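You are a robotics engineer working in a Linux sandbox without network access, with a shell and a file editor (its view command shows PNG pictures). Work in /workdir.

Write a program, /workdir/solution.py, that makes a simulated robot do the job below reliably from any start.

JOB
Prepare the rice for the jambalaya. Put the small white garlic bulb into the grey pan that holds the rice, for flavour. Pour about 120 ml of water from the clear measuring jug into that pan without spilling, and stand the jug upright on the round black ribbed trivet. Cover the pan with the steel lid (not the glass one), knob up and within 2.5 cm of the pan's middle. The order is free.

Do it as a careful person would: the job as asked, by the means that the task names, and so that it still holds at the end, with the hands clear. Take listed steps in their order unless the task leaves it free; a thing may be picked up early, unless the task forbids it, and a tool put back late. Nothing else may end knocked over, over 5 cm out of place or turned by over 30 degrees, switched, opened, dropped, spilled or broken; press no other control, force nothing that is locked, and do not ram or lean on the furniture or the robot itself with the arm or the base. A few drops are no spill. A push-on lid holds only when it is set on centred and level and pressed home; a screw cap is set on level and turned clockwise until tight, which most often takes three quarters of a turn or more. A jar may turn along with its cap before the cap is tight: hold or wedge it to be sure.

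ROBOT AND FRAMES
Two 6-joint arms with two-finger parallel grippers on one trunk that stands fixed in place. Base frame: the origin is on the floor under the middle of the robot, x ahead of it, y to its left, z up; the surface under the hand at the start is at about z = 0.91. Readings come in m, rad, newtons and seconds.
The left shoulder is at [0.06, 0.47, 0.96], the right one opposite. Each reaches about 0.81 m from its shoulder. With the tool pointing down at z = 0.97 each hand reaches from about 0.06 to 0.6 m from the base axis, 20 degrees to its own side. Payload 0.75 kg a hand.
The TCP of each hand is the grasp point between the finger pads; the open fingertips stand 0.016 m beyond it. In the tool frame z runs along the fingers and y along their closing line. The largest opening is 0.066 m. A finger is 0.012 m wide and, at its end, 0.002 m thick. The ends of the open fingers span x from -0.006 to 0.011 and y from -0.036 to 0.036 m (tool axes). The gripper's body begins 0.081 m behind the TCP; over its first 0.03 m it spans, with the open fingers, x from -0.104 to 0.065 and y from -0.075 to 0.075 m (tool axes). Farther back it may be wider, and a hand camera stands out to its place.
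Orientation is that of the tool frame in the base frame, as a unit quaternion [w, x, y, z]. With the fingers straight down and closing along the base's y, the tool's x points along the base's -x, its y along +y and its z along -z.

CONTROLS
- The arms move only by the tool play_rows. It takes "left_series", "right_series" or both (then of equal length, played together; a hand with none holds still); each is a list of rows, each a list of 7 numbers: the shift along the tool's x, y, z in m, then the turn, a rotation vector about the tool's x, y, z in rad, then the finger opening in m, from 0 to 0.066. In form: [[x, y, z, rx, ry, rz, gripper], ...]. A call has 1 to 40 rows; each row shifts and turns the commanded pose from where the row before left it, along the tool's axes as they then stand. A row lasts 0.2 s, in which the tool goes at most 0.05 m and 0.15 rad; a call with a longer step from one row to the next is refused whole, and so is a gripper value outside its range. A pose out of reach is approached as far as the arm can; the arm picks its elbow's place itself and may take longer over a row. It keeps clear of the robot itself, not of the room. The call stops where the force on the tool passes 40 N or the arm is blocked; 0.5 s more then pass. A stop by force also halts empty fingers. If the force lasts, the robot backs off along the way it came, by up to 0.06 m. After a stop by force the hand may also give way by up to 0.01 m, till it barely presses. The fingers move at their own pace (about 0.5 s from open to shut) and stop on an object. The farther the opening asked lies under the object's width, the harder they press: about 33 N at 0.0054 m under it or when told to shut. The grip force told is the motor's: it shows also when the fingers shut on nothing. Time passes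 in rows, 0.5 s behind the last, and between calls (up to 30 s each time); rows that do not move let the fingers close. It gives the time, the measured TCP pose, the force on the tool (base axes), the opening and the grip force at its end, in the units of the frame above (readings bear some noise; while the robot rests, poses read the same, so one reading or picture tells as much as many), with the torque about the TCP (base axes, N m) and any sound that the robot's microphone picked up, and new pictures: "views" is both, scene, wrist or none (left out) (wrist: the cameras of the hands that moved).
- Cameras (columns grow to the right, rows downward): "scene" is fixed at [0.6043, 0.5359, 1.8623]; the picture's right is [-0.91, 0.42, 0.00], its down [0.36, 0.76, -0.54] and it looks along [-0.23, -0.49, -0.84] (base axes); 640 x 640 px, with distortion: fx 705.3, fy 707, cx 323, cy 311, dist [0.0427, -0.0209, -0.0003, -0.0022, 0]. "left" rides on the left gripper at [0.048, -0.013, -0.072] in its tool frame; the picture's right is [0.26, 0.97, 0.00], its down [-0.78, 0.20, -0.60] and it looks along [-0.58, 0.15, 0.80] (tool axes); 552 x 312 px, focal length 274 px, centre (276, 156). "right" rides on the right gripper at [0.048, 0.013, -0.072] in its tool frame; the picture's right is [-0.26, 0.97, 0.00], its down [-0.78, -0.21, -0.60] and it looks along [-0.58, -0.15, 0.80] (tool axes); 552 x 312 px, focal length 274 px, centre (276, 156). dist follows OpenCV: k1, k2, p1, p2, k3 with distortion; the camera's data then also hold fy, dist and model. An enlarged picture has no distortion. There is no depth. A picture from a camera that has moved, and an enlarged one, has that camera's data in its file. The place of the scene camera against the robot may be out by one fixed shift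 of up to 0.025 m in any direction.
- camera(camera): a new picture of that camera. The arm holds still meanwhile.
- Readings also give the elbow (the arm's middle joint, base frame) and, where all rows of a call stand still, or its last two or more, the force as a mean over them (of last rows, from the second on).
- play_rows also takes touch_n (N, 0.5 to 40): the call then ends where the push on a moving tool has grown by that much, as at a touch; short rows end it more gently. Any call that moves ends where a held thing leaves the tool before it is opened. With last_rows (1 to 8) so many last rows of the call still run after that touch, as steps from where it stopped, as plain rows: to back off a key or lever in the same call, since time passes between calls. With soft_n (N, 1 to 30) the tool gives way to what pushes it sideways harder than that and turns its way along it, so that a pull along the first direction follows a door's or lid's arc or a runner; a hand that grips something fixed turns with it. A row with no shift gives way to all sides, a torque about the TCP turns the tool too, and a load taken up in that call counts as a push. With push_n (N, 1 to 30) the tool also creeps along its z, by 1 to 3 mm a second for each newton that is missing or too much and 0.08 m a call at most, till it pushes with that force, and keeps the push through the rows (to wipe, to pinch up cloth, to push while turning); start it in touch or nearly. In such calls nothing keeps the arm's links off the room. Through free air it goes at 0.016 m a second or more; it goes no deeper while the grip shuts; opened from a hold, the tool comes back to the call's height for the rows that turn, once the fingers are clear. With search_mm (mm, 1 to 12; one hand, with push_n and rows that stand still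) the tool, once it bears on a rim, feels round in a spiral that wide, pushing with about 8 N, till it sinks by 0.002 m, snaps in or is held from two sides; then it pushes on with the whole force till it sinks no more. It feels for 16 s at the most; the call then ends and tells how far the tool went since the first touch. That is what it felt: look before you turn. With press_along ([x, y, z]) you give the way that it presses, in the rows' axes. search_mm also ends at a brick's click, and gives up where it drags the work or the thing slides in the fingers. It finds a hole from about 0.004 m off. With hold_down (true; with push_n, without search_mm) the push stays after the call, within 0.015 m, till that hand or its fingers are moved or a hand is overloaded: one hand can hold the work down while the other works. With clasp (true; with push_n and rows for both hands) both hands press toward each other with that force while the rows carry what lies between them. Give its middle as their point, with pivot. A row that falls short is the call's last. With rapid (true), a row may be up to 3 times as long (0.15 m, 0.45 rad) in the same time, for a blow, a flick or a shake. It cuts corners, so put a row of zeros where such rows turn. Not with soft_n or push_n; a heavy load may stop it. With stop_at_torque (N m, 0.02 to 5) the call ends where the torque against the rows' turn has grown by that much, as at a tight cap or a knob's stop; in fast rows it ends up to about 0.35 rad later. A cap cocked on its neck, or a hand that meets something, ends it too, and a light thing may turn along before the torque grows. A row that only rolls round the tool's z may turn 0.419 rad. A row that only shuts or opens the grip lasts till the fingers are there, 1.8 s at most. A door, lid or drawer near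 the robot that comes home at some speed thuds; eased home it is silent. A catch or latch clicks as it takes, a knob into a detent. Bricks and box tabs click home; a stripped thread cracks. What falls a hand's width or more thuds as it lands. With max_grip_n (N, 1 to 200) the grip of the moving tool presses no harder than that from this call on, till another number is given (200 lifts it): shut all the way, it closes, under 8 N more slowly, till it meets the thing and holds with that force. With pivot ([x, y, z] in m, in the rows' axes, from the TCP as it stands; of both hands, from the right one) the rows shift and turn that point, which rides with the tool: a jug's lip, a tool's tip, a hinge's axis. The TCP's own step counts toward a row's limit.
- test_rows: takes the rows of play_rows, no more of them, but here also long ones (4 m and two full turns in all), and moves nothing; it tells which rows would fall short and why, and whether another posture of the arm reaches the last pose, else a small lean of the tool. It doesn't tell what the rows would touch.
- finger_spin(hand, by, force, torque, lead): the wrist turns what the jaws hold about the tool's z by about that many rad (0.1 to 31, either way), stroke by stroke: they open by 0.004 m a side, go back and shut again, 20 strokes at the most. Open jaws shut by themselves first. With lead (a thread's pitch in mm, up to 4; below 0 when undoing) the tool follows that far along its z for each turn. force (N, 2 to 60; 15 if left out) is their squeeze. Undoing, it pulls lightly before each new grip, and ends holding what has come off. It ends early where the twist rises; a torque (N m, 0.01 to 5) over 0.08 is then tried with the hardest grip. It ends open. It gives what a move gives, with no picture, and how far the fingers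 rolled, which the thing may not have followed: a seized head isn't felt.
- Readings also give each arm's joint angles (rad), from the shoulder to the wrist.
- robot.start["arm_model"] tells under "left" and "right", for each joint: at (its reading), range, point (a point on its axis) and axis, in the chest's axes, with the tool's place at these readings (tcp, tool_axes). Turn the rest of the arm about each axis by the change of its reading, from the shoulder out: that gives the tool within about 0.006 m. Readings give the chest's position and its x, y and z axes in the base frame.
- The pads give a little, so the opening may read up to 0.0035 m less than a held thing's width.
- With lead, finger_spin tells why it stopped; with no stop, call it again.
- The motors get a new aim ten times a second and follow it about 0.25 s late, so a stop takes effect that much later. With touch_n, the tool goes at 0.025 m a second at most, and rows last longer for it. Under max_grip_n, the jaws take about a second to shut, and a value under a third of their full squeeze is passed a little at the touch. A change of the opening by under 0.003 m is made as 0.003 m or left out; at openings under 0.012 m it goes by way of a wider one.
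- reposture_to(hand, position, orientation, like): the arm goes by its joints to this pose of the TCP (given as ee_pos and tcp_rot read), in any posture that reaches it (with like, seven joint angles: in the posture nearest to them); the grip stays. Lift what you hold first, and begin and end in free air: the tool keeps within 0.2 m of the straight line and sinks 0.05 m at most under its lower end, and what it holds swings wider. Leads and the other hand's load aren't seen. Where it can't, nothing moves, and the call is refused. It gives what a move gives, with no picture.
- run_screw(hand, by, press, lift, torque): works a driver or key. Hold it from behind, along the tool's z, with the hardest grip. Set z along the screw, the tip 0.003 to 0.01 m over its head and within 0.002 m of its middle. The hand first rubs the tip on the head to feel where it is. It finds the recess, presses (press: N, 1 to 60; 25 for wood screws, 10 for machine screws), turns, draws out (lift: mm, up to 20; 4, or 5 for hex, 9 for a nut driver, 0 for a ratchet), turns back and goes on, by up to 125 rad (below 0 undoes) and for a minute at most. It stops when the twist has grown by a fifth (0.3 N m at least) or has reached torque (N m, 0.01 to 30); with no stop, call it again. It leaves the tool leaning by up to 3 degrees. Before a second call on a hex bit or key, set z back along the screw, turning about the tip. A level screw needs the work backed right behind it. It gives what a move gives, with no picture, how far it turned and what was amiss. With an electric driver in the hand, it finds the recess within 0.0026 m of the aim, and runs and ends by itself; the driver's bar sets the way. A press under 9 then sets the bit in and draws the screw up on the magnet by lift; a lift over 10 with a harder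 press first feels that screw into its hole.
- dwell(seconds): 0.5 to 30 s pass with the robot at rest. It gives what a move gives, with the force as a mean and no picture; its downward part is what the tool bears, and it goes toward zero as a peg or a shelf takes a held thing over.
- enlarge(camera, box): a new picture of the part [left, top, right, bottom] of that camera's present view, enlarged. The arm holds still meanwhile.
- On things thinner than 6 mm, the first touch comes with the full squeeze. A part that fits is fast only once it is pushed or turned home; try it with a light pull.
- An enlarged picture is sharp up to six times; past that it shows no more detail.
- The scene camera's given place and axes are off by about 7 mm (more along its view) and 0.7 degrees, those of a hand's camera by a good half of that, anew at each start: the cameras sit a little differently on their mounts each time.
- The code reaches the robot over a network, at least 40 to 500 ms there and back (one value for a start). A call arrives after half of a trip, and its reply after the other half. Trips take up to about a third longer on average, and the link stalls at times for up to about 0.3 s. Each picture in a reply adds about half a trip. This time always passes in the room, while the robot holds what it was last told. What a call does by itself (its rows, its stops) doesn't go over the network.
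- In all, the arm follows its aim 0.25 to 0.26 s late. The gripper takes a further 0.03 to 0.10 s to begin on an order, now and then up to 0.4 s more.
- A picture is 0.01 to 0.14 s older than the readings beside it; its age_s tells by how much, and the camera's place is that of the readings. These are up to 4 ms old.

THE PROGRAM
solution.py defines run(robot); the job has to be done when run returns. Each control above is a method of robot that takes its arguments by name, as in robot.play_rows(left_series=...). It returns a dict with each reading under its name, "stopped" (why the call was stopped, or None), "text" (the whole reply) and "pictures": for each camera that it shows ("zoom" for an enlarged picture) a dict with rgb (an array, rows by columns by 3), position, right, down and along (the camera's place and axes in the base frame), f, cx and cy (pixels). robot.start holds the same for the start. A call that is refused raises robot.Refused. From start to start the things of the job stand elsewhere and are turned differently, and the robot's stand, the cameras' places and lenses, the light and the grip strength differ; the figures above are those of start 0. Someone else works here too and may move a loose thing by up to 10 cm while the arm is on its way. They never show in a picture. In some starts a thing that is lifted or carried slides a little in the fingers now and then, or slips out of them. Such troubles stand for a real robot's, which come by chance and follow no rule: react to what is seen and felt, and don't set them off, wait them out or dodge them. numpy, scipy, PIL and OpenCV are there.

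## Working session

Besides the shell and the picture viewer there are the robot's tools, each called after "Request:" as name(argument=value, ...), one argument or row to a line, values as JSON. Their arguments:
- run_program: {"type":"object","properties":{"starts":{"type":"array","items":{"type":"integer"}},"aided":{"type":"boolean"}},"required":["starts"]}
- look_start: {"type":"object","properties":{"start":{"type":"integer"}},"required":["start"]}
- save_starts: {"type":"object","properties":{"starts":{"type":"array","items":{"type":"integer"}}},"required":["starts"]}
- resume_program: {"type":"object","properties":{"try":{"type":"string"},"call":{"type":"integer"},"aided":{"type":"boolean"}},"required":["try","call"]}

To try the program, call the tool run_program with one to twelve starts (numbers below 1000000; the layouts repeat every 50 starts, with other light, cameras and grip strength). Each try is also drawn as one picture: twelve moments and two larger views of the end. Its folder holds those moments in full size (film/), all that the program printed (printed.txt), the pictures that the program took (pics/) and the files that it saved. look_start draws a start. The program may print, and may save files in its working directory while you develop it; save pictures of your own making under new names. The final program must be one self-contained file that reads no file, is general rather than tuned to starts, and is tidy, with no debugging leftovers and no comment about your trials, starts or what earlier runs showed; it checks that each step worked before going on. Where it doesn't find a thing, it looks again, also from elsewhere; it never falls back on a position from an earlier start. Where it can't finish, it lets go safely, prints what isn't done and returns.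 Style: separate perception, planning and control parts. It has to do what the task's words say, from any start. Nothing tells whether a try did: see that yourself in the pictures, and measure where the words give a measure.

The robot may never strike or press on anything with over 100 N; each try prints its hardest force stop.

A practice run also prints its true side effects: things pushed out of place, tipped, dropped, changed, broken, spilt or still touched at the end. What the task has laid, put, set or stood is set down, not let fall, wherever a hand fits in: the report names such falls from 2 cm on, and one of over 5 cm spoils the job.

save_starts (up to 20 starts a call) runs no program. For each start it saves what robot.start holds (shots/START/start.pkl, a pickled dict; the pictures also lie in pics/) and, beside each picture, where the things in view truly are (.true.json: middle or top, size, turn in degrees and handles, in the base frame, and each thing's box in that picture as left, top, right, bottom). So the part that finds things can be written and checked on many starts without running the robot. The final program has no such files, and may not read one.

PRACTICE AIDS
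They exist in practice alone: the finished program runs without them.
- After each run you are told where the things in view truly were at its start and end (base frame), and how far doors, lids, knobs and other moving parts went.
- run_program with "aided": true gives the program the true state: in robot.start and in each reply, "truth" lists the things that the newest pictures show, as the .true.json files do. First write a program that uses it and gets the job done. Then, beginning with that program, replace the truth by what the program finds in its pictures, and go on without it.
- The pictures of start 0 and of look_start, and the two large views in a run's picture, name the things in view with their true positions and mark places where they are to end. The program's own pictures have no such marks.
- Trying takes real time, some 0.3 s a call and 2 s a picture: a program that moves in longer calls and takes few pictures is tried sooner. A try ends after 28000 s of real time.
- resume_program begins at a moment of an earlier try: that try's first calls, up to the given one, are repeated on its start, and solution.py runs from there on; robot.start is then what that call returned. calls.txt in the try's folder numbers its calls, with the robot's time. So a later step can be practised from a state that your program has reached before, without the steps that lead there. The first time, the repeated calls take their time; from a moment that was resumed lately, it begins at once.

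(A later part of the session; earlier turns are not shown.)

Request:
run_program(
  starts=[135,136,137,138,139,140,141,142,143,145,146,147],
  aided=true,
)

```text
start 135: the program ran to its end; ended at 329 s after 144 calls; force stops 0; side effects: none; picture: runs/023_start135/film.png
truly, at the start (base frame, m): garlic bulb middle [0.372, 0.145, 0.936], turned -98.0 degrees; rice pan middle [0.396, -0.018, 0.962], turned 3.0 degrees; measuring jug middle [0.381, -0.245, 0.982], turned -38.0 degrees; trivet top [0.59, -0.29, 0.928], turned 90.0 degrees; steel lid middle [0.631, 0.07, 0.937], turned -15.0 degrees; rice pan rim top [0.396, -0.018, 1.014], turned 3.0 degrees; lid middle [0.44, -0.58, 1.004], turned 90.0 degrees; lid middle [0.41, -0.65, 1.004], turned 90.0 degrees; oregano jar middle [0.44, -0.58, 0.96], turned 90.0 degrees; paprika jar middle [0.41, -0.65, 0.96], turned 90.0 degrees; salt shaker middle [0.43, -0.72, 0.954], turned 90.0 degrees; pepper mill middle [0.38, -0.8, 1.0], turned 90.0 degrees; trivet middle [0.59, -0.29, 0.919], turned 90.0 degrees; onion middle [0.4, 0.84, 0.949], turned 90.0 degrees
truly, at the end (base frame, m): rice pan middle [0.396, -0.018, 0.962], turned 3.0 degrees; measuring jug middle [0.583, -0.297, 1.0], turned -119.0 degrees; trivet top [0.59, -0.29, 0.928], turned 90.0 degrees; steel lid middle [0.396, -0.02, 1.035], turned -39.0 degrees; rice pan rim top [0.396, -0.018, 1.014], turned 3.0 degrees; lid middle [0.41, -0.65, 1.004], turned 90.0 degrees; lid middle [0.44, -0.58, 1.004], turned 90.0 degrees; paprika jar middle [0.41, -0.65, 0.96], turned 90.0 degrees; oregano jar middle [0.44, -0.58, 0.96], turned 90.0 degrees; salt shaker middle [0.43, -0.72, 0.954], turned 90.0 degrees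; pepper mill middle [0.38, -0.8, 1.0], turned 90.0 degrees; lid middle [0.4, -0.9, 1.087], turned 90.0 degrees; hot sauce bottle middle [0.4, -0.9, 1.001], turned 90.0 degrees
truly, parts that move: kitchen timer's dial turns from 0 (shut) to 355 (open) degrees: 0 at the start, 0 to 0 on the way, 0 at the end
Water poured into the pan: 126 ml
Done.

start 136: the program ran to its end; ended at 460 s after 167 calls; force stops 0; side effects: none; picture: runs/023_start136/film.png
truly, at the start (base frame, m): garlic bulb middle [0.463, 0.176, 0.936], turned -12.0 degrees; rice pan middle [0.461, -0.035, 0.962], turned -98.0 degrees; measuring jug middle [0.36, -0.277, 0.982], turned 47.0 degrees; trivet top [0.59, -0.29, 0.928], turned 90.0 degrees; steel lid middle [0.692, 0.218, 0.937], turned -168.0 degrees; rice pan rim top [0.461, -0.035, 1.014], turned -98.0 degrees; lid middle [0.44, -0.58, 1.004], turned 90.0 degrees; lid middle [0.41, -0.65, 1.004], turned 90.0 degrees; oregano jar middle [0.44, -0.58, 0.96], turned 90.0 degrees; paprika jar middle [0.41, -0.65, 0.96], turned 90.0 degrees; salt shaker middle [0.43, -0.72, 0.954], turned 90.0 degrees; pepper mill middle [0.38, -0.8, 1.0], turned 90.0 degrees; trivet middle [0.59, -0.29, 0.919], turned 90.0 degrees; onion middle [0.4, 0.84, 0.949], turned 90.0 degrees
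truly, at the end (base frame, m): rice pan middle [0.462, -0.032, 0.962], turned -99.0 degrees; measuring jug middle [0.587, -0.308, 1.0], turned -121.0 degrees; trivet top [0.59, -0.29, 0.928], turned 90.0 degrees; steel lid middle [0.462, -0.03, 1.039], turned 167.0 degrees; rice pan rim top [0.462, -0.032, 1.014], turned -99.0 degrees; lid middle [0.41, -0.65, 1.004], turned 90.0 degrees; lid middle [0.44, -0.58, 1.004], turned 90.0 degrees; paprika jar middle [0.41, -0.65, 0.96], turned 90.0 degrees; oregano jar middle [0.44, -0.58, 0.96], turned 90.0 degrees; pepper mill middle [0.38, -0.8, 1.0], turned 90.0 degrees; onion middle [0.4, 0.84, 0.949], turned 90.0 degrees; hot sauce bottle middle [0.4, -0.9, 1.001], turned 90.0 degrees
truly, parts that move: heat dial turns from 0 (shut) to 180 (open) degrees: 0 at the start, 0 to 0 on the way, 0 at the end; kitchen timer's dial turns from 0 (shut) to 355 (open) degrees: 0 at the start, 0 to 0 on the way, 0 at the end
Water poured into the pan: 120 ml
Done.

start 137: the program ran to its end; ended at 305 s after 139 calls; force stops 0; side effects: none; picture: runs/023_start137/film.png
truly, at the start (base frame, m): garlic bulb middle [0.393, 0.311, 0.936], turned -60.0 degrees; rice pan middle [0.393, 0.049, 0.962], turned 93.0 degrees; measuring jug middle [0.368, -0.207, 0.982], turned 122.0 degrees; trivet top [0.59, -0.19, 0.928], turned 90.0 degrees; steel lid middle [0.592, 0.393, 0.937], turned -121.0 degrees; rice pan rim top [0.393, 0.049, 1.014], turned 93.0 degrees; lid middle [0.41, -0.55, 1.004], turned 90.0 degrees; lid middle [0.44, -0.48, 1.004], turned 90.0 degrees; paprika jar middle [0.41, -0.55, 0.96], turned 90.0 degrees; oregano jar middle [0.44, -0.48, 0.96], turned 90.0 degrees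; salt shaker middle [0.43, -0.62, 0.954], turned 90.0 degrees; pepper mill middle [0.38, -0.7, 1.0], turned 90.0 degrees; lid middle [0.4, -0.8, 1.087], turned 90.0 degrees; hot sauce bottle middle [0.4, -0.8, 1.001], turned 90.0 degrees; glass lid middle [0.665, -0.57, 0.949], turned 115.0 degrees
truly, at the end (base frame, m): rice pan middle [0.393, 0.049, 0.962], turned 93.0 degrees; measuring jug middle [0.581, -0.186, 1.0], turned 156.0 degrees; trivet top [0.59, -0.19, 0.928], turned 90.0 degrees; steel lid middle [0.39, 0.048, 1.039], turned -168.0 degrees; rice pan rim top [0.393, 0.049, 1.014], turned 93.0 degrees; lid middle [0.41, -0.55, 1.004], turned 90.0 degrees; lid middle [0.44, -0.48, 1.004], turned 90.0 degrees; pepper mill middle [0.38, -0.7, 1.0], turned 90.0 degrees; paprika jar middle [0.41, -0.55, 0.96], turned 90.0 degrees; lid middle [0.4, -0.8, 1.087], turned 90.0 degrees; salt shaker middle [0.43, -0.62, 0.954], turned 90.0 degrees; oregano jar middle [0.44, -0.48, 0.96], turned 90.0 degrees; hot sauce bottle middle [0.4, -0.8, 1.001], turned 90.0 degrees
truly, parts that move: heat dial turns from 0 (shut) to 180 (open) degrees: 0 at the start, 0 to 0 on the way, 0 at the end; kitchen timer's dial turns from 0 (shut) to 355 (open) degrees: 0 at the start, 0 to 0 on the way, 0 at the end
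Water poured into the pan: 116 ml
Done.

start 138: the program ran to its end; ended at 322 s after 143 calls; force stops 0; side effects: none; picture: runs/023_start138/film.png
truly, at the start (base frame, m): garlic bulb middle [0.312, 0.24, 0.936], turned -18.0 degrees; rice pan middle [0.373, 0.023, 0.962], turned -5.0 degrees; measuring jug middle [0.368, -0.218, 0.982], turned -101.0 degrees; trivet top [0.579, -0.23, 0.928], turned -178.0 degrees; steel lid middle [0.643, 0.239, 0.937], turned -138.0 degrees; rice pan rim top [0.373, 0.023, 1.014], turned -5.0 degrees; lid middle [0.44, -0.53, 1.004], turned 90.0 degrees; lid middle [0.41, -0.6, 1.004], turned 90.0 degrees; oregano jar middle [0.44, -0.53, 0.96], turned 90.0 degrees; paprika jar middle [0.41, -0.6, 0.96], turned 90.0 degrees; salt shaker middle [0.43, -0.67, 0.954], turned 90.0 degrees; pepper mill middle [0.38, -0.75, 1.0], turned 90.0 degrees; hot sauce bottle middle [0.4, -0.85, 1.001], turned 90.0 degrees; trivet middle [0.579, -0.23, 0.919], turned -178.0 degrees
truly, at the end (base frame, m): rice pan middle [0.373, 0.023, 0.962], turned -5.0 degrees; measuring jug middle [0.574, -0.243, 1.0], turned -119.0 degrees; steel lid middle [0.375, 0.017, 1.039], turned -174.0 degrees; rice pan rim top [0.373, 0.023, 1.014], turned -5.0 degrees; lid middle [0.41, -0.6, 1.004], turned 90.0 degrees; lid middle [0.44, -0.53, 1.004], turned 90.0 degrees; paprika jar middle [0.41, -0.6, 0.96], turned 90.0 degrees; pepper mill middle [0.38, -0.75, 1.0], turned 90.0 degrees; oregano jar middle [0.44, -0.53, 0.96], turned 90.0 degrees; salt shaker middle [0.43, -0.67, 0.954], turned 90.0 degrees; lid middle [0.4, -0.85, 1.087], turned 90.0 degrees; hot sauce bottle middle [0.4, -0.85, 1.001], turned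 90.0 degrees
truly, parts that move: kitchen timer's dial turns from 0 (shut) to 355 (open) degrees: 0 at the start, 0 to 0 on the way, 0 at the end
Water poured into the pan: 122 ml
Done.

start 139: the program ran to its end; ended at 355 s after 141 calls; force stops 0; side effects: none; picture: runs/023_start139/film.png
truly, at the start (base frame, m): garlic bulb middle [0.32, 0.14, 0.936], turned 87.0 degrees; rice pan middle [0.386, -0.015, 0.962], turned 180.0 degrees; measuring jug middle [0.359, -0.288, 0.982], turned 126.0 degrees; trivet top [0.59, -0.29, 0.928], turned 90.0 degrees; steel lid middle [0.693, 0.21, 0.937], turned 134.0 degrees; rice pan rim top [0.386, -0.015, 1.014], turned 180.0 degrees; lid middle [0.44, -0.58, 1.004], turned 90.0 degrees; oregano jar middle [0.44, -0.58, 0.96], turned 90.0 degrees; paprika jar middle [0.41, -0.65, 0.96], turned 90.0 degrees; salt shaker middle [0.43, -0.72, 0.954], turned 90.0 degrees; pepper mill middle [0.38, -0.8, 1.0], turned 90.0 degrees; trivet middle [0.59, -0.29, 0.919], turned 90.0 degrees; onion middle [0.4, 0.84, 0.949], turned 90.0 degrees
truly, at the end (base frame, m): rice pan middle [0.386, -0.014, 0.962], turned 178.0 degrees; measuring jug middle [0.582, -0.283, 1.0], turned 155.0 degrees; steel lid middle [0.385, -0.016, 1.035], turned 98.0 degrees; rice pan rim top [0.386, -0.014, 1.014], turned 178.0 degrees; lid middle [0.41, -0.65, 1.004], turned 90.0 degrees; lid middle [0.44, -0.58, 1.004], turned 90.0 degrees; paprika jar middle [0.41, -0.65, 0.96], turned 90.0 degrees; oregano jar middle [0.44, -0.58, 0.96], turned 90.0 degrees; pepper mill middle [0.38, -0.8, 1.0], turned 90.0 degrees; hot sauce bottle middle [0.4, -0.9, 1.001], turned 90.0 degrees
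truly, parts that move: heat dial turns from 0 (shut) to 180 (open) degrees: 0 at the start, 0 to 0 on the way, 0 at the end; kitchen timer's dial turns from 0 (shut) to 355 (open) degrees: 0 at the start, 0 to 0 on the way, 0 at the end
Water poured into the pan: 119 ml
Done.

start 140: the program ran to its end; ended at 354 s after 170 calls; force stops 0; side effects: none; picture: runs/023_start140/film.png
truly, at the start (base frame, m): garlic bulb middle [0.442, 0.125, 0.936], turned 59.0 degrees; rice pan middle [0.454, -0.029, 0.962], turned 180.0 degrees; measuring jug middle [0.386, -0.239, 0.982], turned -86.0 degrees; trivet top [0.627, -0.26, 0.928], turned 7.0 degrees; steel lid middle [0.586, 0.267, 0.937], turned -89.0 degrees; rice pan rim top [0.454, -0.029, 1.014], turned 180.0 degrees; lid middle [0.49, -0.58, 1.004], turned 90.0 degrees; lid middle [0.46, -0.65, 1.004], turned 90.0 degrees; oregano jar middle [0.49, -0.58, 0.96], turned 90.0 degrees; paprika jar middle [0.46, -0.65, 0.96], turned 90.0 degrees; pepper mill middle [0.43, -0.8, 1.0], turned 90.0 degrees
truly, at the end (base frame, m): rice pan middle [0.454, -0.029, 0.962], turned -180.0 degrees; measuring jug middle [0.617, -0.272, 1.0], turned -132.0 degrees; trivet top [0.627, -0.26, 0.928], turned 7.0 degrees; steel lid middle [0.457, -0.03, 1.039], turned -147.0 degrees; rice pan rim top [0.454, -0.029, 1.014], turned -180.0 degrees; lid middle [0.46, -0.65, 1.004], turned 90.0 degrees; lid middle [0.49, -0.58, 1.004], turned 90.0 degrees; paprika jar middle [0.46, -0.65, 0.96], turned 90.0 degrees; oregano jar middle [0.49, -0.58, 0.96], turned 90.0 degrees; pepper mill middle [0.43, -0.8, 1.0], turned 90.0 degrees; salt shaker middle [0.48, -0.72, 0.954], turned 90.0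 degrees; lid middle [0.45, -0.9, 1.087], turned 90.0 degrees; onion middle [0.45, 0.84, 0.949], turned 90.0 degrees
truly, parts that move: heat dial turns from 0 (shut) to 180 (open) degrees: 0 at the start, 0 to 0 on the way, 0 at the end; kitchen timer's dial turns from 0 (shut) to 355 (open) degrees: 0 at the start, 0 to 0 on the way, 0 at the end
Water poured into the pan: 129 ml
Done.

start 141: the program ran to its end; ended at 352 s after 144 calls; force stops 0; side effects: none; picture: runs/023_start141/film.png
truly, at the start (base frame, m): garlic bulb middle [0.31, 0.195, 0.936], turned -178.0 degrees; rice pan middle [0.462, 0.023, 0.962], turned 179.0 degrees; measuring jug middle [0.365, -0.279, 0.982], turned -60.0 degrees; trivet top [0.59, -0.19, 0.928], turned 90.0 degrees; steel lid middle [0.692, 0.24, 0.937], turned -168.0 degrees; rice pan rim top [0.462, 0.023, 1.014], turned 179.0 degrees; lid middle [0.41, -0.55, 1.004], turned 90.0 degrees; lid middle [0.44, -0.48, 1.004], turned 90.0 degrees; paprika jar middle [0.41, -0.55, 0.96], turned 90.0 degrees; oregano jar middle [0.44, -0.48, 0.96], turned 90.0 degrees; salt shaker middle [0.43, -0.62, 0.954], turned 90.0 degrees; pepper mill middle [0.38, -0.7, 1.0], turned 90.0 degrees; hot sauce bottle middle [0.4, -0.8, 1.001], turned 90.0 degrees; glass lid middle [0.665, -0.57, 0.949], turned 115.0 degrees
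truly, at the end (base frame, m): rice pan middle [0.461, 0.023, 0.962], turned 178.0 degrees; measuring jug middle [0.585, -0.205, 1.0], turned -120.0 degrees; trivet top [0.59, -0.19, 0.928], turned 90.0 degrees; steel lid middle [0.459, 0.025, 1.039], turned 168.0 degrees; rice pan rim top [0.461, 0.023, 1.014], turned 178.0 degrees; lid middle [0.41, -0.55, 1.004], turned 90.0 degrees; pepper mill middle [0.38, -0.7, 1.0], turned 90.0 degrees; paprika jar middle [0.41, -0.55, 0.96], turned 90.0 degrees; lid middle [0.4, -0.8, 1.087], turned 90.0 degrees; salt shaker middle [0.43, -0.62, 0.954], turned 90.0 degrees
truly, parts that move: heat dial turns from 0 (shut) to 180 (open) degrees: 0 at the start, 0 to 0 on the way, 0 at the end; kitchen timer's dial turns from 0 (shut) to 355 (open) degrees: 0 at the start, 0 to 0 on the way, 0 at the end
Water poured into the pan: 113 ml
Done.

start 142: the program ran to its end; ended at 344 s after 155 calls; force stops 0; side effects: none; picture: runs/023_start142/film.png
truly, at the start (base frame, m): garlic bulb middle [0.452, 0.275, 0.936], turned 5.0 degrees; rice pan middle [0.386, 0.057, 0.962], turned -104.0 degrees; measuring jug middle [0.381, -0.228, 0.982], turned 138.0 degrees; trivet top [0.59, -0.19, 0.928], turned 90.0 degrees; steel lid middle [0.674, 0.296, 0.937], turned 164.0 degrees; rice pan rim top [0.386, 0.057, 1.014], turned -104.0 degrees; lid middle [0.41, -0.55, 1.004], turned 90.0 degrees; lid middle [0.44, -0.48, 1.004], turned 90.0 degrees; paprika jar middle [0.41, -0.55, 0.96], turned 90.0 degrees; oregano jar middle [0.44, -0.48, 0.96], turned 90.0 degrees; salt shaker middle [0.43, -0.62, 0.954], turned 90.0 degrees; pepper mill middle [0.38, -0.7, 1.0], turned 90.0 degrees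; hot sauce bottle middle [0.4, -0.8, 1.001], turned 90.0 degrees; glass lid middle [0.665, -0.57, 0.949], turned 115.0 degrees
truly, at the end (base frame, m): rice pan middle [0.386, 0.057, 0.962], turned -104.0 degrees; measuring jug middle [0.581, -0.179, 1.0], turned 156.0 degrees; trivet top [0.59, -0.19, 0.928], turned 90.0 degrees; steel lid middle [0.387, 0.058, 1.035], turned 128.0 degrees; rice pan rim top [0.386, 0.057, 1.014], turned -104.0 degrees; lid middle [0.41, -0.55, 1.004], turned 90.0 degrees; pepper mill middle [0.38, -0.7, 1.0], turned 90.0 degrees; lid middle [0.44, -0.48, 1.004], turned 90.0 degrees; paprika jar middle [0.41, -0.55, 0.96], turned 90.0 degrees; salt shaker middle [0.43, -0.62, 0.954], turned 90.0 degrees; oregano jar middle [0.44, -0.48, 0.96], turned 90.0 degrees; hot sauce bottle middle [0.4, -0.8, 1.001], turned 90.0 degrees
truly, parts that move: heat dial turns from 0 (shut) to 180 (open) degrees: 0 at the start, 0 to 0 on the way, 0 at the end; kitchen timer's dial turns from 0 (shut) to 355 (open) degrees: 0 at the start, 0 to 0 on the way, 0 at the end
Water poured into the pan: 113 ml
Done.

start 143: the program ran to its end; ended at 275 s after 140 calls; force stops 0; side effects: none; picture: runs/023_start143/film.png
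truly, at the start (base frame, m): garlic bulb middle [0.324, 0.26, 0.936], turned -110.0 degrees; rice pan middle [0.45, 0.079, 0.962], turned 75.0 degrees; measuring jug middle [0.344, -0.159, 0.982], turned 99.0 degrees; trivet top [0.563, -0.266, 0.928], turned -107.0 degrees; steel lid middle [0.589, 0.362, 0.937], turned 79.0 degrees; rice pan rim top [0.45, 0.079, 1.014], turned 75.0 degrees; lid middle [0.41, -0.55, 1.004], turned 90.0 degrees; lid middle [0.44, -0.48, 1.004], turned 90.0 degrees; paprika jar middle [0.41, -0.55, 0.96], turned 90.0 degrees; oregano jar middle [0.44, -0.48, 0.96], turned 90.0 degrees; salt shaker middle [0.43, -0.62, 0.954], turned 90.0 degrees; pepper mill middle [0.38, -0.7, 1.0], turned 90.0 degrees; hot sauce bottle middle [0.4, -0.8, 1.001], turned 90.0 degrees; trivet middle [0.563, -0.266, 0.919], turned -107.0 degrees; glass lid middle [0.665, -0.57, 0.949], turned 115.0 degrees
truly, at the end (base frame, m): rice pan middle [0.45, 0.079, 0.962], turned 75.0 degrees; measuring jug middle [0.556, -0.263, 1.0], turned 142.0 degrees; trivet top [0.563, -0.266, 0.928], turned -107.0 degrees; steel lid middle [0.451, 0.08, 1.035], turned 43.0 degrees; rice pan rim top [0.45, 0.079, 1.014], turned 75.0 degrees; lid middle [0.41, -0.55, 1.004], turned 90.0 degrees; pepper mill middle [0.38, -0.7, 1.0], turned 90.0 degrees; lid middle [0.4, -0.8, 1.087], turned 90.0 degrees; paprika jar middle [0.41, -0.55, 0.96], turned 90.0 degrees; lid middle [0.44, -0.48, 1.004], turned 90.0 degrees; salt shaker middle [0.43, -0.62, 0.954], turned 90.0 degrees; oregano jar middle [0.44, -0.48, 0.96], turned 90.0 degrees; hot sauce bottle middle [0.4, -0.8, 1.001], turned 90.0 degrees
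truly, parts that move: heat dial turns from 0 (shut) to 180 (open) degrees: 0 at the start, 0 to 0 on the way, 0 at the end; kitchen timer's dial turns from 0 (shut) to 355 (open) degrees: 0 at the start, 0 to 0 on the way, 0 at the end
Water poured into the pan: 126 ml
Done.

start 145: the program ran to its end; ended at 372 s after 160 calls; force stops 0; side effects: none; picture: runs/023_start145/film.png
truly, at the start (base frame, m): garlic bulb middle [0.353, 0.262, 0.936], turned -121.0 degrees; rice pan middle [0.464, 0.031, 0.962], turned 9.0 degrees; measuring jug middle [0.338, -0.196, 0.982], turned -84.0 degrees; trivet top [0.59, -0.19, 0.928], turned 90.0 degrees; steel lid middle [0.66, 0.3, 0.937], turned -102.0 degrees; rice pan rim top [0.464, 0.031, 1.014], turned 9.0 degrees; lid middle [0.41, -0.55, 1.004], turned 90.0 degrees; lid middle [0.44, -0.48, 1.004], turned 90.0 degrees; paprika jar middle [0.41, -0.55, 0.96], turned 90.0 degrees; oregano jar middle [0.44, -0.48, 0.96], turned 90.0 degrees; pepper mill middle [0.38, -0.7, 1.0], turned 90.0 degrees; hot sauce bottle middle [0.4, -0.8, 1.001], turned 90.0 degrees; glass lid middle [0.665, -0.57, 0.949], turned 115.0 degrees
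truly, at the end (base frame, m): rice pan middle [0.464, 0.031, 0.962], turned 9.0 degrees; measuring jug middle [0.592, -0.205, 1.0], turned -96.0 degrees; trivet top [0.59, -0.19, 0.928], turned 90.0 degrees; steel lid middle [0.466, 0.037, 1.04], turned -137.0 degrees; rice pan rim top [0.464, 0.031, 1.014], turned 9.0 degrees; lid middle [0.41, -0.55, 1.004], turned 90.0 degrees; pepper mill middle [0.38, -0.7, 1.0], turned 90.0 degrees; paprika jar middle [0.41, -0.55, 0.96], turned 90.0 degrees; lid middle [0.44, -0.48, 1.004], turned 90.0 degrees; salt shaker middle [0.43, -0.62, 0.954], turned 90.0 degrees; oregano jar middle [0.44, -0.48, 0.96], turned 90.0 degrees; hot sauce bottle middle [0.4, -0.8, 1.001], turned 90.0 degrees
truly, parts that move: heat dial turns from 0 (shut) to 180 (open) degrees: 0 at the start, 0 to 0 on the way, 0 at the end; kitchen timer's dial turns from 0 (shut) to 355 (open) degrees: 0 at the start, 0 to 0 on the way, 0 at the end
Water poured into the pan: 123 ml
Trying again, because the steel lid does not sit well.
Trying again, because there is no clear way to the steel lid.
Trying again, because there is no clear way to the steel lid.
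Trying again, because there is no clear way to the steel lid.
Stopping, because there is no clear way to the steel lid. Not done: cover the pan.

start 146: the program ran to its end; ended at 322 s after 146 calls; force stops 0; side effects: none; picture: runs/023_start146/film.png
truly, at the start (base frame, m): garlic bulb middle [0.335, 0.185, 0.936], turned -171.0 degrees; rice pan middle [0.413, -0.02, 0.962], turned -88.0 degrees; measuring jug middle [0.381, -0.357, 0.982], turned -68.0 degrees; trivet top [0.581, -0.296, 0.928], turned -94.0 degrees; steel lid middle [0.691, 0.179, 0.937], turned 21.0 degrees; rice pan rim top [0.413, -0.02, 1.014], turned -88.0 degrees; lid middle [0.44, -0.58, 1.004], turned 90.0 degrees; lid middle [0.41, -0.65, 1.004], turned 90.0 degrees; oregano jar middle [0.44, -0.58, 0.96], turned 90.0 degrees; paprika jar middle [0.41, -0.65, 0.96], turned 90.0 degrees; salt shaker middle [0.43, -0.72, 0.954], turned 90.0 degrees; pepper mill middle [0.38, -0.8, 1.0], turned 90.0 degrees; trivet middle [0.581, -0.296, 0.919], turned -94.0 degrees; onion middle [0.4, 0.84, 0.949], turned 90.0 degrees
truly, at the end (base frame, m): rice pan middle [0.414, -0.018, 0.962], turned -91.0 degrees; measuring jug middle [0.577, -0.3, 1.0], turned -130.0 degrees; trivet top [0.581, -0.296, 0.928], turned -93.0 degrees; steel lid middle [0.415, -0.019, 1.035], turned -4.0 degrees; rice pan rim top [0.414, -0.018, 1.014], turned -91.0 degrees; lid middle [0.41, -0.65, 1.004], turned 90.0 degrees; lid middle [0.44, -0.58, 1.004], turned 90.0 degrees; paprika jar middle [0.41, -0.65, 0.96], turned 90.0 degrees; oregano jar middle [0.44, -0.58, 0.96], turned 90.0 degrees; pepper mill middle [0.38, -0.8, 1.0], turned 90.0 degrees; salt shaker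 middle [0.43, -0.72, 0.954], turned 90.0 degrees; hot sauce bottle middle [0.4, -0.9, 1.001], turned 90.0 degrees
truly, parts that move: heat dial turns from 0 (shut) to 180 (open) degrees: 0 at the start, 0 to 0 on the way, 0 at the end; kitchen timer's dial turns from 0 (shut) to 355 (open) degrees: 0 at the start, 0 to 0 on the way, 0 at the end
Water poured into the pan: 125 ml
Done.

start 147: the program ran to its end; ended at 312 s after 144 calls; force stops 0; side effects: none; picture: runs/023_start147/film.png
truly, at the start (base frame, m): garlic bulb middle [0.358, 0.271, 0.936], turned -78.0 degrees; rice pan middle [0.398, -0.046, 0.962], turned 87.0 degrees; measuring jug middle [0.356, -0.287, 0.982], turned 175.0 degrees; trivet top [0.587, -0.366, 0.928], turned -178.0 degrees; steel lid middle [0.639, 0.195, 0.937], turned 130.0 degrees; rice pan rim top [0.398, -0.046, 1.014], turned 87.0 degrees; lid middle [0.44, -0.58, 1.004], turned 90.0 degrees; lid middle [0.41, -0.65, 1.004], turned 90.0 degrees; oregano jar middle [0.44, -0.58, 0.96], turned 90.0 degrees; paprika jar middle [0.41, -0.65, 0.96], turned 90.0 degrees; pepper mill middle [0.38, -0.8, 1.0], turned 90.0 degrees; trivet middle [0.587, -0.366, 0.919], turned -178.0 degrees; onion middle [0.4, 0.84, 0.949], turned 90.0 degrees
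truly, at the end (base frame, m): rice pan middle [0.399, -0.043, 0.962], turned 85.0 degrees; measuring jug middle [0.58, -0.358, 1.0], turned 144.0 degrees; trivet top [0.587, -0.366, 0.928], turned -178.0 degrees; steel lid middle [0.398, -0.043, 1.035], turned 105.0 degrees; rice pan rim top [0.399, -0.043, 1.014], turned 85.0 degrees; lid middle [0.41, -0.65, 1.004], turned 90.0 degrees; lid middle [0.44, -0.58, 1.004], turned 90.0 degrees; paprika jar middle [0.41, -0.65, 0.96], turned 90.0 degrees; oregano jar middle [0.44, -0.58, 0.96], turned 90.0 degrees; pepper mill middle [0.38, -0.8, 1.0], turned 90.0 degrees; salt shaker middle [0.43, -0.72, 0.954], turned 90.0 degrees
truly, parts that move: heat dial turns from 0 (shut) to 180 (open) degrees: 0 at the start, 0 to 0 on the way, 0 at the end; kitchen timer's dial turns from 0 (shut) to 355 (open) degrees: 0 at the start, 0 to 0 on the way, 0 at the end
Water poured into the pan: 133 ml
Done.
```

```bash
cd /workdir; tail -52 runs/023_start145/log.txt | cut -c1-190; python3 dev/gfall.py 023 | cut -c1-140
```

```text
[99 250s] water 165.3 keeps at 67.51
[100 250s] confirm trivet sup 0.79/0.78/1.00 shift [0, -3, 4] turn [ 0.6 -0.1  0. ] tilt 0.6 true [6, 20, 4] t0
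[100 250s] plan the place for the jug 0.04 [ 0.5914 -0.2633  1.0639] heading -6 lean 67
[101 255s] settle right left [-1, -2, 1] 0.4deg q2 [-52, -1] offset [-1, 21, -3] twist [-0.7  2.3 -2.3]
[102 255s] sight_held jug sup 0.77/0.67/0.74 shift [2, -1, 0] turn [0.  0.  0.6] tilt 0.3 true [5, 25, 1] t1 y1
[103 255s] drift trivet sup 0.58/0.57/0.81 shift [0, -3, 4] turn [ 0.5 -0.2 -0. ] tilt 0.6 true [6, 20, 4] t0
[107 264s] sink left [-2, 1, 0] truth [0.592, -0.206, 1.001]
[108 264s] drift trivet sup 0.68/0.67/0.79 shift [0, -3, 4] turn [ 0.6 -0.1  0. ] tilt 0.6 true [6, 19, 4] t0
[110 266s] release width 0.031 tool [ 0.5944 -0.2696  1.0222]
[113 274s] confirm jug sup 0.78/0.65/1.00 shift [3, 0, 0] turn [ 0.4 -0.2 -0.5] tilt 0.4 true [5, 25, 0] t0 y0
[113 274s] water 166.9 keeps at 67.42
[113 274s] PRINT Water poured into the pan: 123 ml
[114 274s] confirm steel lid sup 0.85/0.81/1.00 shift [0, -10, 7] turn [ 0.5 -0.2 -0. ] tilt 0.5 true [3, 17, 7] t0
[116 284s] register sup 0.85/0.85 tcp [1, -3, -1] turn [-0.5  0.1  3.3]
[116 284s] plan the steel lid 0.83 [0.6678 0.327  0.9549] heading 5 lean 50
[118 296s] settle left left [1, -1, 0] 0.3deg q2 [-48, 3] offset [3, 18, 1] twist [-0.8 -0.5 -0.6]
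[119 296s] home_in steel lid sup 0.82/0.79/0.64 shift [0, -4, -3] turn [-3.  -0.1  0.1] tilt 3.0 
[123 302s] settle left left [0, 1, -6] 0.7deg q2 [-40, 5] offset [3, 17, 5] twist [-2.6 -0.6  1.7]
[124 302s] home_in steel lid sup 0.75/0.73/0.65 shift [0, -3, 1] turn [-0.1  0.1 -0. ] tilt 0.1 
[125 304s] settle left left [-1, -1, 1] 0.2deg q2 [-40, 4] offset [3, 20, 3] twist [-2.7 -0.7  1.8]
[126 306s] settle left left [-1, -1, 0] 0.1deg q2 [-40, 3] offset [3, 20, 3] twist [-2.7 -0.7  1.8]
[127 308s] settle left left [0, 0, -1] 0.1deg q2 [-40, 4] offset [3, 20, 3] twist [-2.7 -0.7  1.8]
[128 308s] home_in steel lid sup 0.76/0.67/0.61 shift [0, -2, 0] turn [ 0.2 -0.9  0. ] tilt 0.9 
[128 308s] settle left left [0, -2, 0] 1.0deg q2 [-40, 4] offset [3, 22, 4] twist [-2.6  0.2  1.7]
[129 310s] grip steel lid rim=False width 0.0331 truth [0.661, 0.301, 0.937]
[131 312s] confirm pan sup 0.84/0.69/1.00 shift [0, 0, 0] turn [ 0. -0.  0.] tilt 0.0 true [3, 23, 0] t0
[131 312s] plan the place for the steel lid 0.15 [0.4724 0.0522 1.0897] heading -31 lean 49
[132 319s] settle left left [0, 0, 4] 0.6deg q2 [-43, 0] offset [3, 22, 4] twist [-2.6  0.2  1.7]
[133 319s] sight_held steel lid sup 0.91/0.86/0.64 shift [2, -6, 2] turn [ 0.4 -0.3 -0. ] tilt 1.1 true [4, 18, 4] t1
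[135 322s] settle left left [0, 0, 1] 0.2deg q2 [-44, 0] offset [5, 16, 6] twist [-2.6  0.2  1.7]
[136 322s] drift pan sup 0.84/0.77/0.53 shift [1, -2, 2] turn [ 0.  -0.1 -0. ] tilt 0.1 true [4, 20, 2] t0
[139 328s] sink left [-4, 0, -10] truth [0.466, 0.037, 1.04]
[140 328s] drift pan sup 0.96/0.92/0.32 shift [0, -1, 0] turn [-0.1 -0.2 -0. ] tilt 0.2 true [3, 22, 0] t0
[142 330s] release width 0.0661 tool [0.4738 0.0587 1.0566]
[145 338s] confirm steel lid sup 0.88/0.82/1.00 shift [3, 1, 11] turn [ 3.  -0.7  0. ] tilt 3.1 true [4, 19, 10] t3
[145 338s] PRINT Trying again, because the steel lid does not sit well.
[146 338s] confirm steel lid sup 0.88/0.82/1.00 shift [3, -14, 11] turn [ 3.  -0.7  0. ] tilt 3.1 true [4, 19, 10] t3
[149 349s] register sup 0.46/0.96 tcp [1, 0, -2] turn [-0.9  0.9  0.8]
[149 349s] plan the steel lid inf None
[149 349s] PRINT Trying again, because there is no clear way to the steel lid.
[150 349s] confirm steel lid sup 0.87/0.82/1.00 shift [3, -15, 11] turn [ 3.  -0.7  0. ] tilt 3.1 true [4, 19, 10] t3
[152 352s] register sup 0.49/1.00 tcp [2, 1, -2] turn [-0.9  0.9  0.7]
[152 352s] plan the steel lid inf None
[152 352s] PRINT Trying again, because there is no clear way to the steel lid.
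[153 352s] confirm steel lid sup 0.87/0.82/1.00 shift [3, -15, 11] turn [ 3.  -0.7  0. ] tilt 3.1 true [4, 19, 10] t3
[155 356s] register sup 0.50/0.94 tcp [1, 14, -10] turn [-2.2  0.7 -0. ]
[155 356s] plan the steel lid inf None
[155 356s] PRINT Trying again, because there is no clear way to the steel lid.
[156 356s] confirm steel lid sup 0.88/0.82/1.00 shift [3, -15, 11] turn [ 3.  -0.7  0. ] tilt 3.1 true [4, 19, 10] t3
[158 359s] register sup 0.48/1.00 tcp [-1, -1, -2] turn [-0.  -0.1  0.3]
[158 359s] plan the steel lid inf None
[158 359s] PRINT Stopping, because there is no clear way to the steel lid. Not done: cover the pan.
023_start135  d 0.592 roll   0 lean 23 planz 0.945 readz 0.942 gz 0.941 rest 0.942 fall  -1 plan(out,side)  23   1 g  34  -2 panmove   0   0
023_start136  d 0.645 roll 180 lean 26 planz 0.952 readz 0.955 gz 0.948 rest 0.942 fall   6 plan(out,side)  -3   0 g  -5   4 panmove   0   0
023_start137  d 0.537 roll   0 lean  5 planz 0.945 readz 0.949 gz 0.941 rest 0.942 fall  -1 plan(out,side)   3   1 g   7  -2 panmove   0   0
023_start138  d 0.546 roll   0 lean  8 planz 0.943 readz 0.944 gz 0.941 rest 0.943 fall  -2 plan(out,side)   2   1 g   8  -1 panmove   0   0
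023_start139  d 0.584 roll   0 lean 18 planz 0.943 readz 0.948 gz 0.948 rest 0.943 fall   5 plan(out,side)  19   0 g  21   5 panmove  -0   1
023_start140  d 0.636 roll 180 lean 28 planz 0.954 readz 0.959 gz 0.952 rest 0.943 fall   9 plan(out,side)  -3   2 g  -2   1 panmove   0   0
023_start141  d 0.601 roll   0 lean 24 planz 0.950 readz 0.947 gz 0.942 rest 0.942 fall   0 plan(out,side)  27   0 g  30  -3 panmove   0   0
023_start142  d 0.526 roll   0 lean  5 planz 0.944 readz 0.944 gz 0.941 rest 0.942 fall  -1 plan(out,side)   3   1 g   8   9 panmove   0   0
023_start143  d 0.552 roll   0 lean 12 planz 0.943 readz 0.952 gz 0.942 rest 0.942 fall   0 plan(out,side)  10   1 g  21  -5 panmove   0   0
023_start145  d 0.597 roll   0 lean 23 planz 0.944 readz 0.943 gz 0.943 rest 0.943 fall   0 plan(out,side)  26   1 g  33  -0 panmove   0   0
023_start146  d 0.603 roll 180 lean 26 planz 0.952 readz 0.954 gz 0.952 rest 0.943 fall   9 plan(out,side)  -3   1 g   0   6 panmove  -1  -0
023_start147  d 0.616 roll 180 lean 20 planz 0.946 readz 0.951 gz 0.948 rest 0.943 fall   5 plan(out,side)  -2   2 g  -5   6 panmove  -1   1
```

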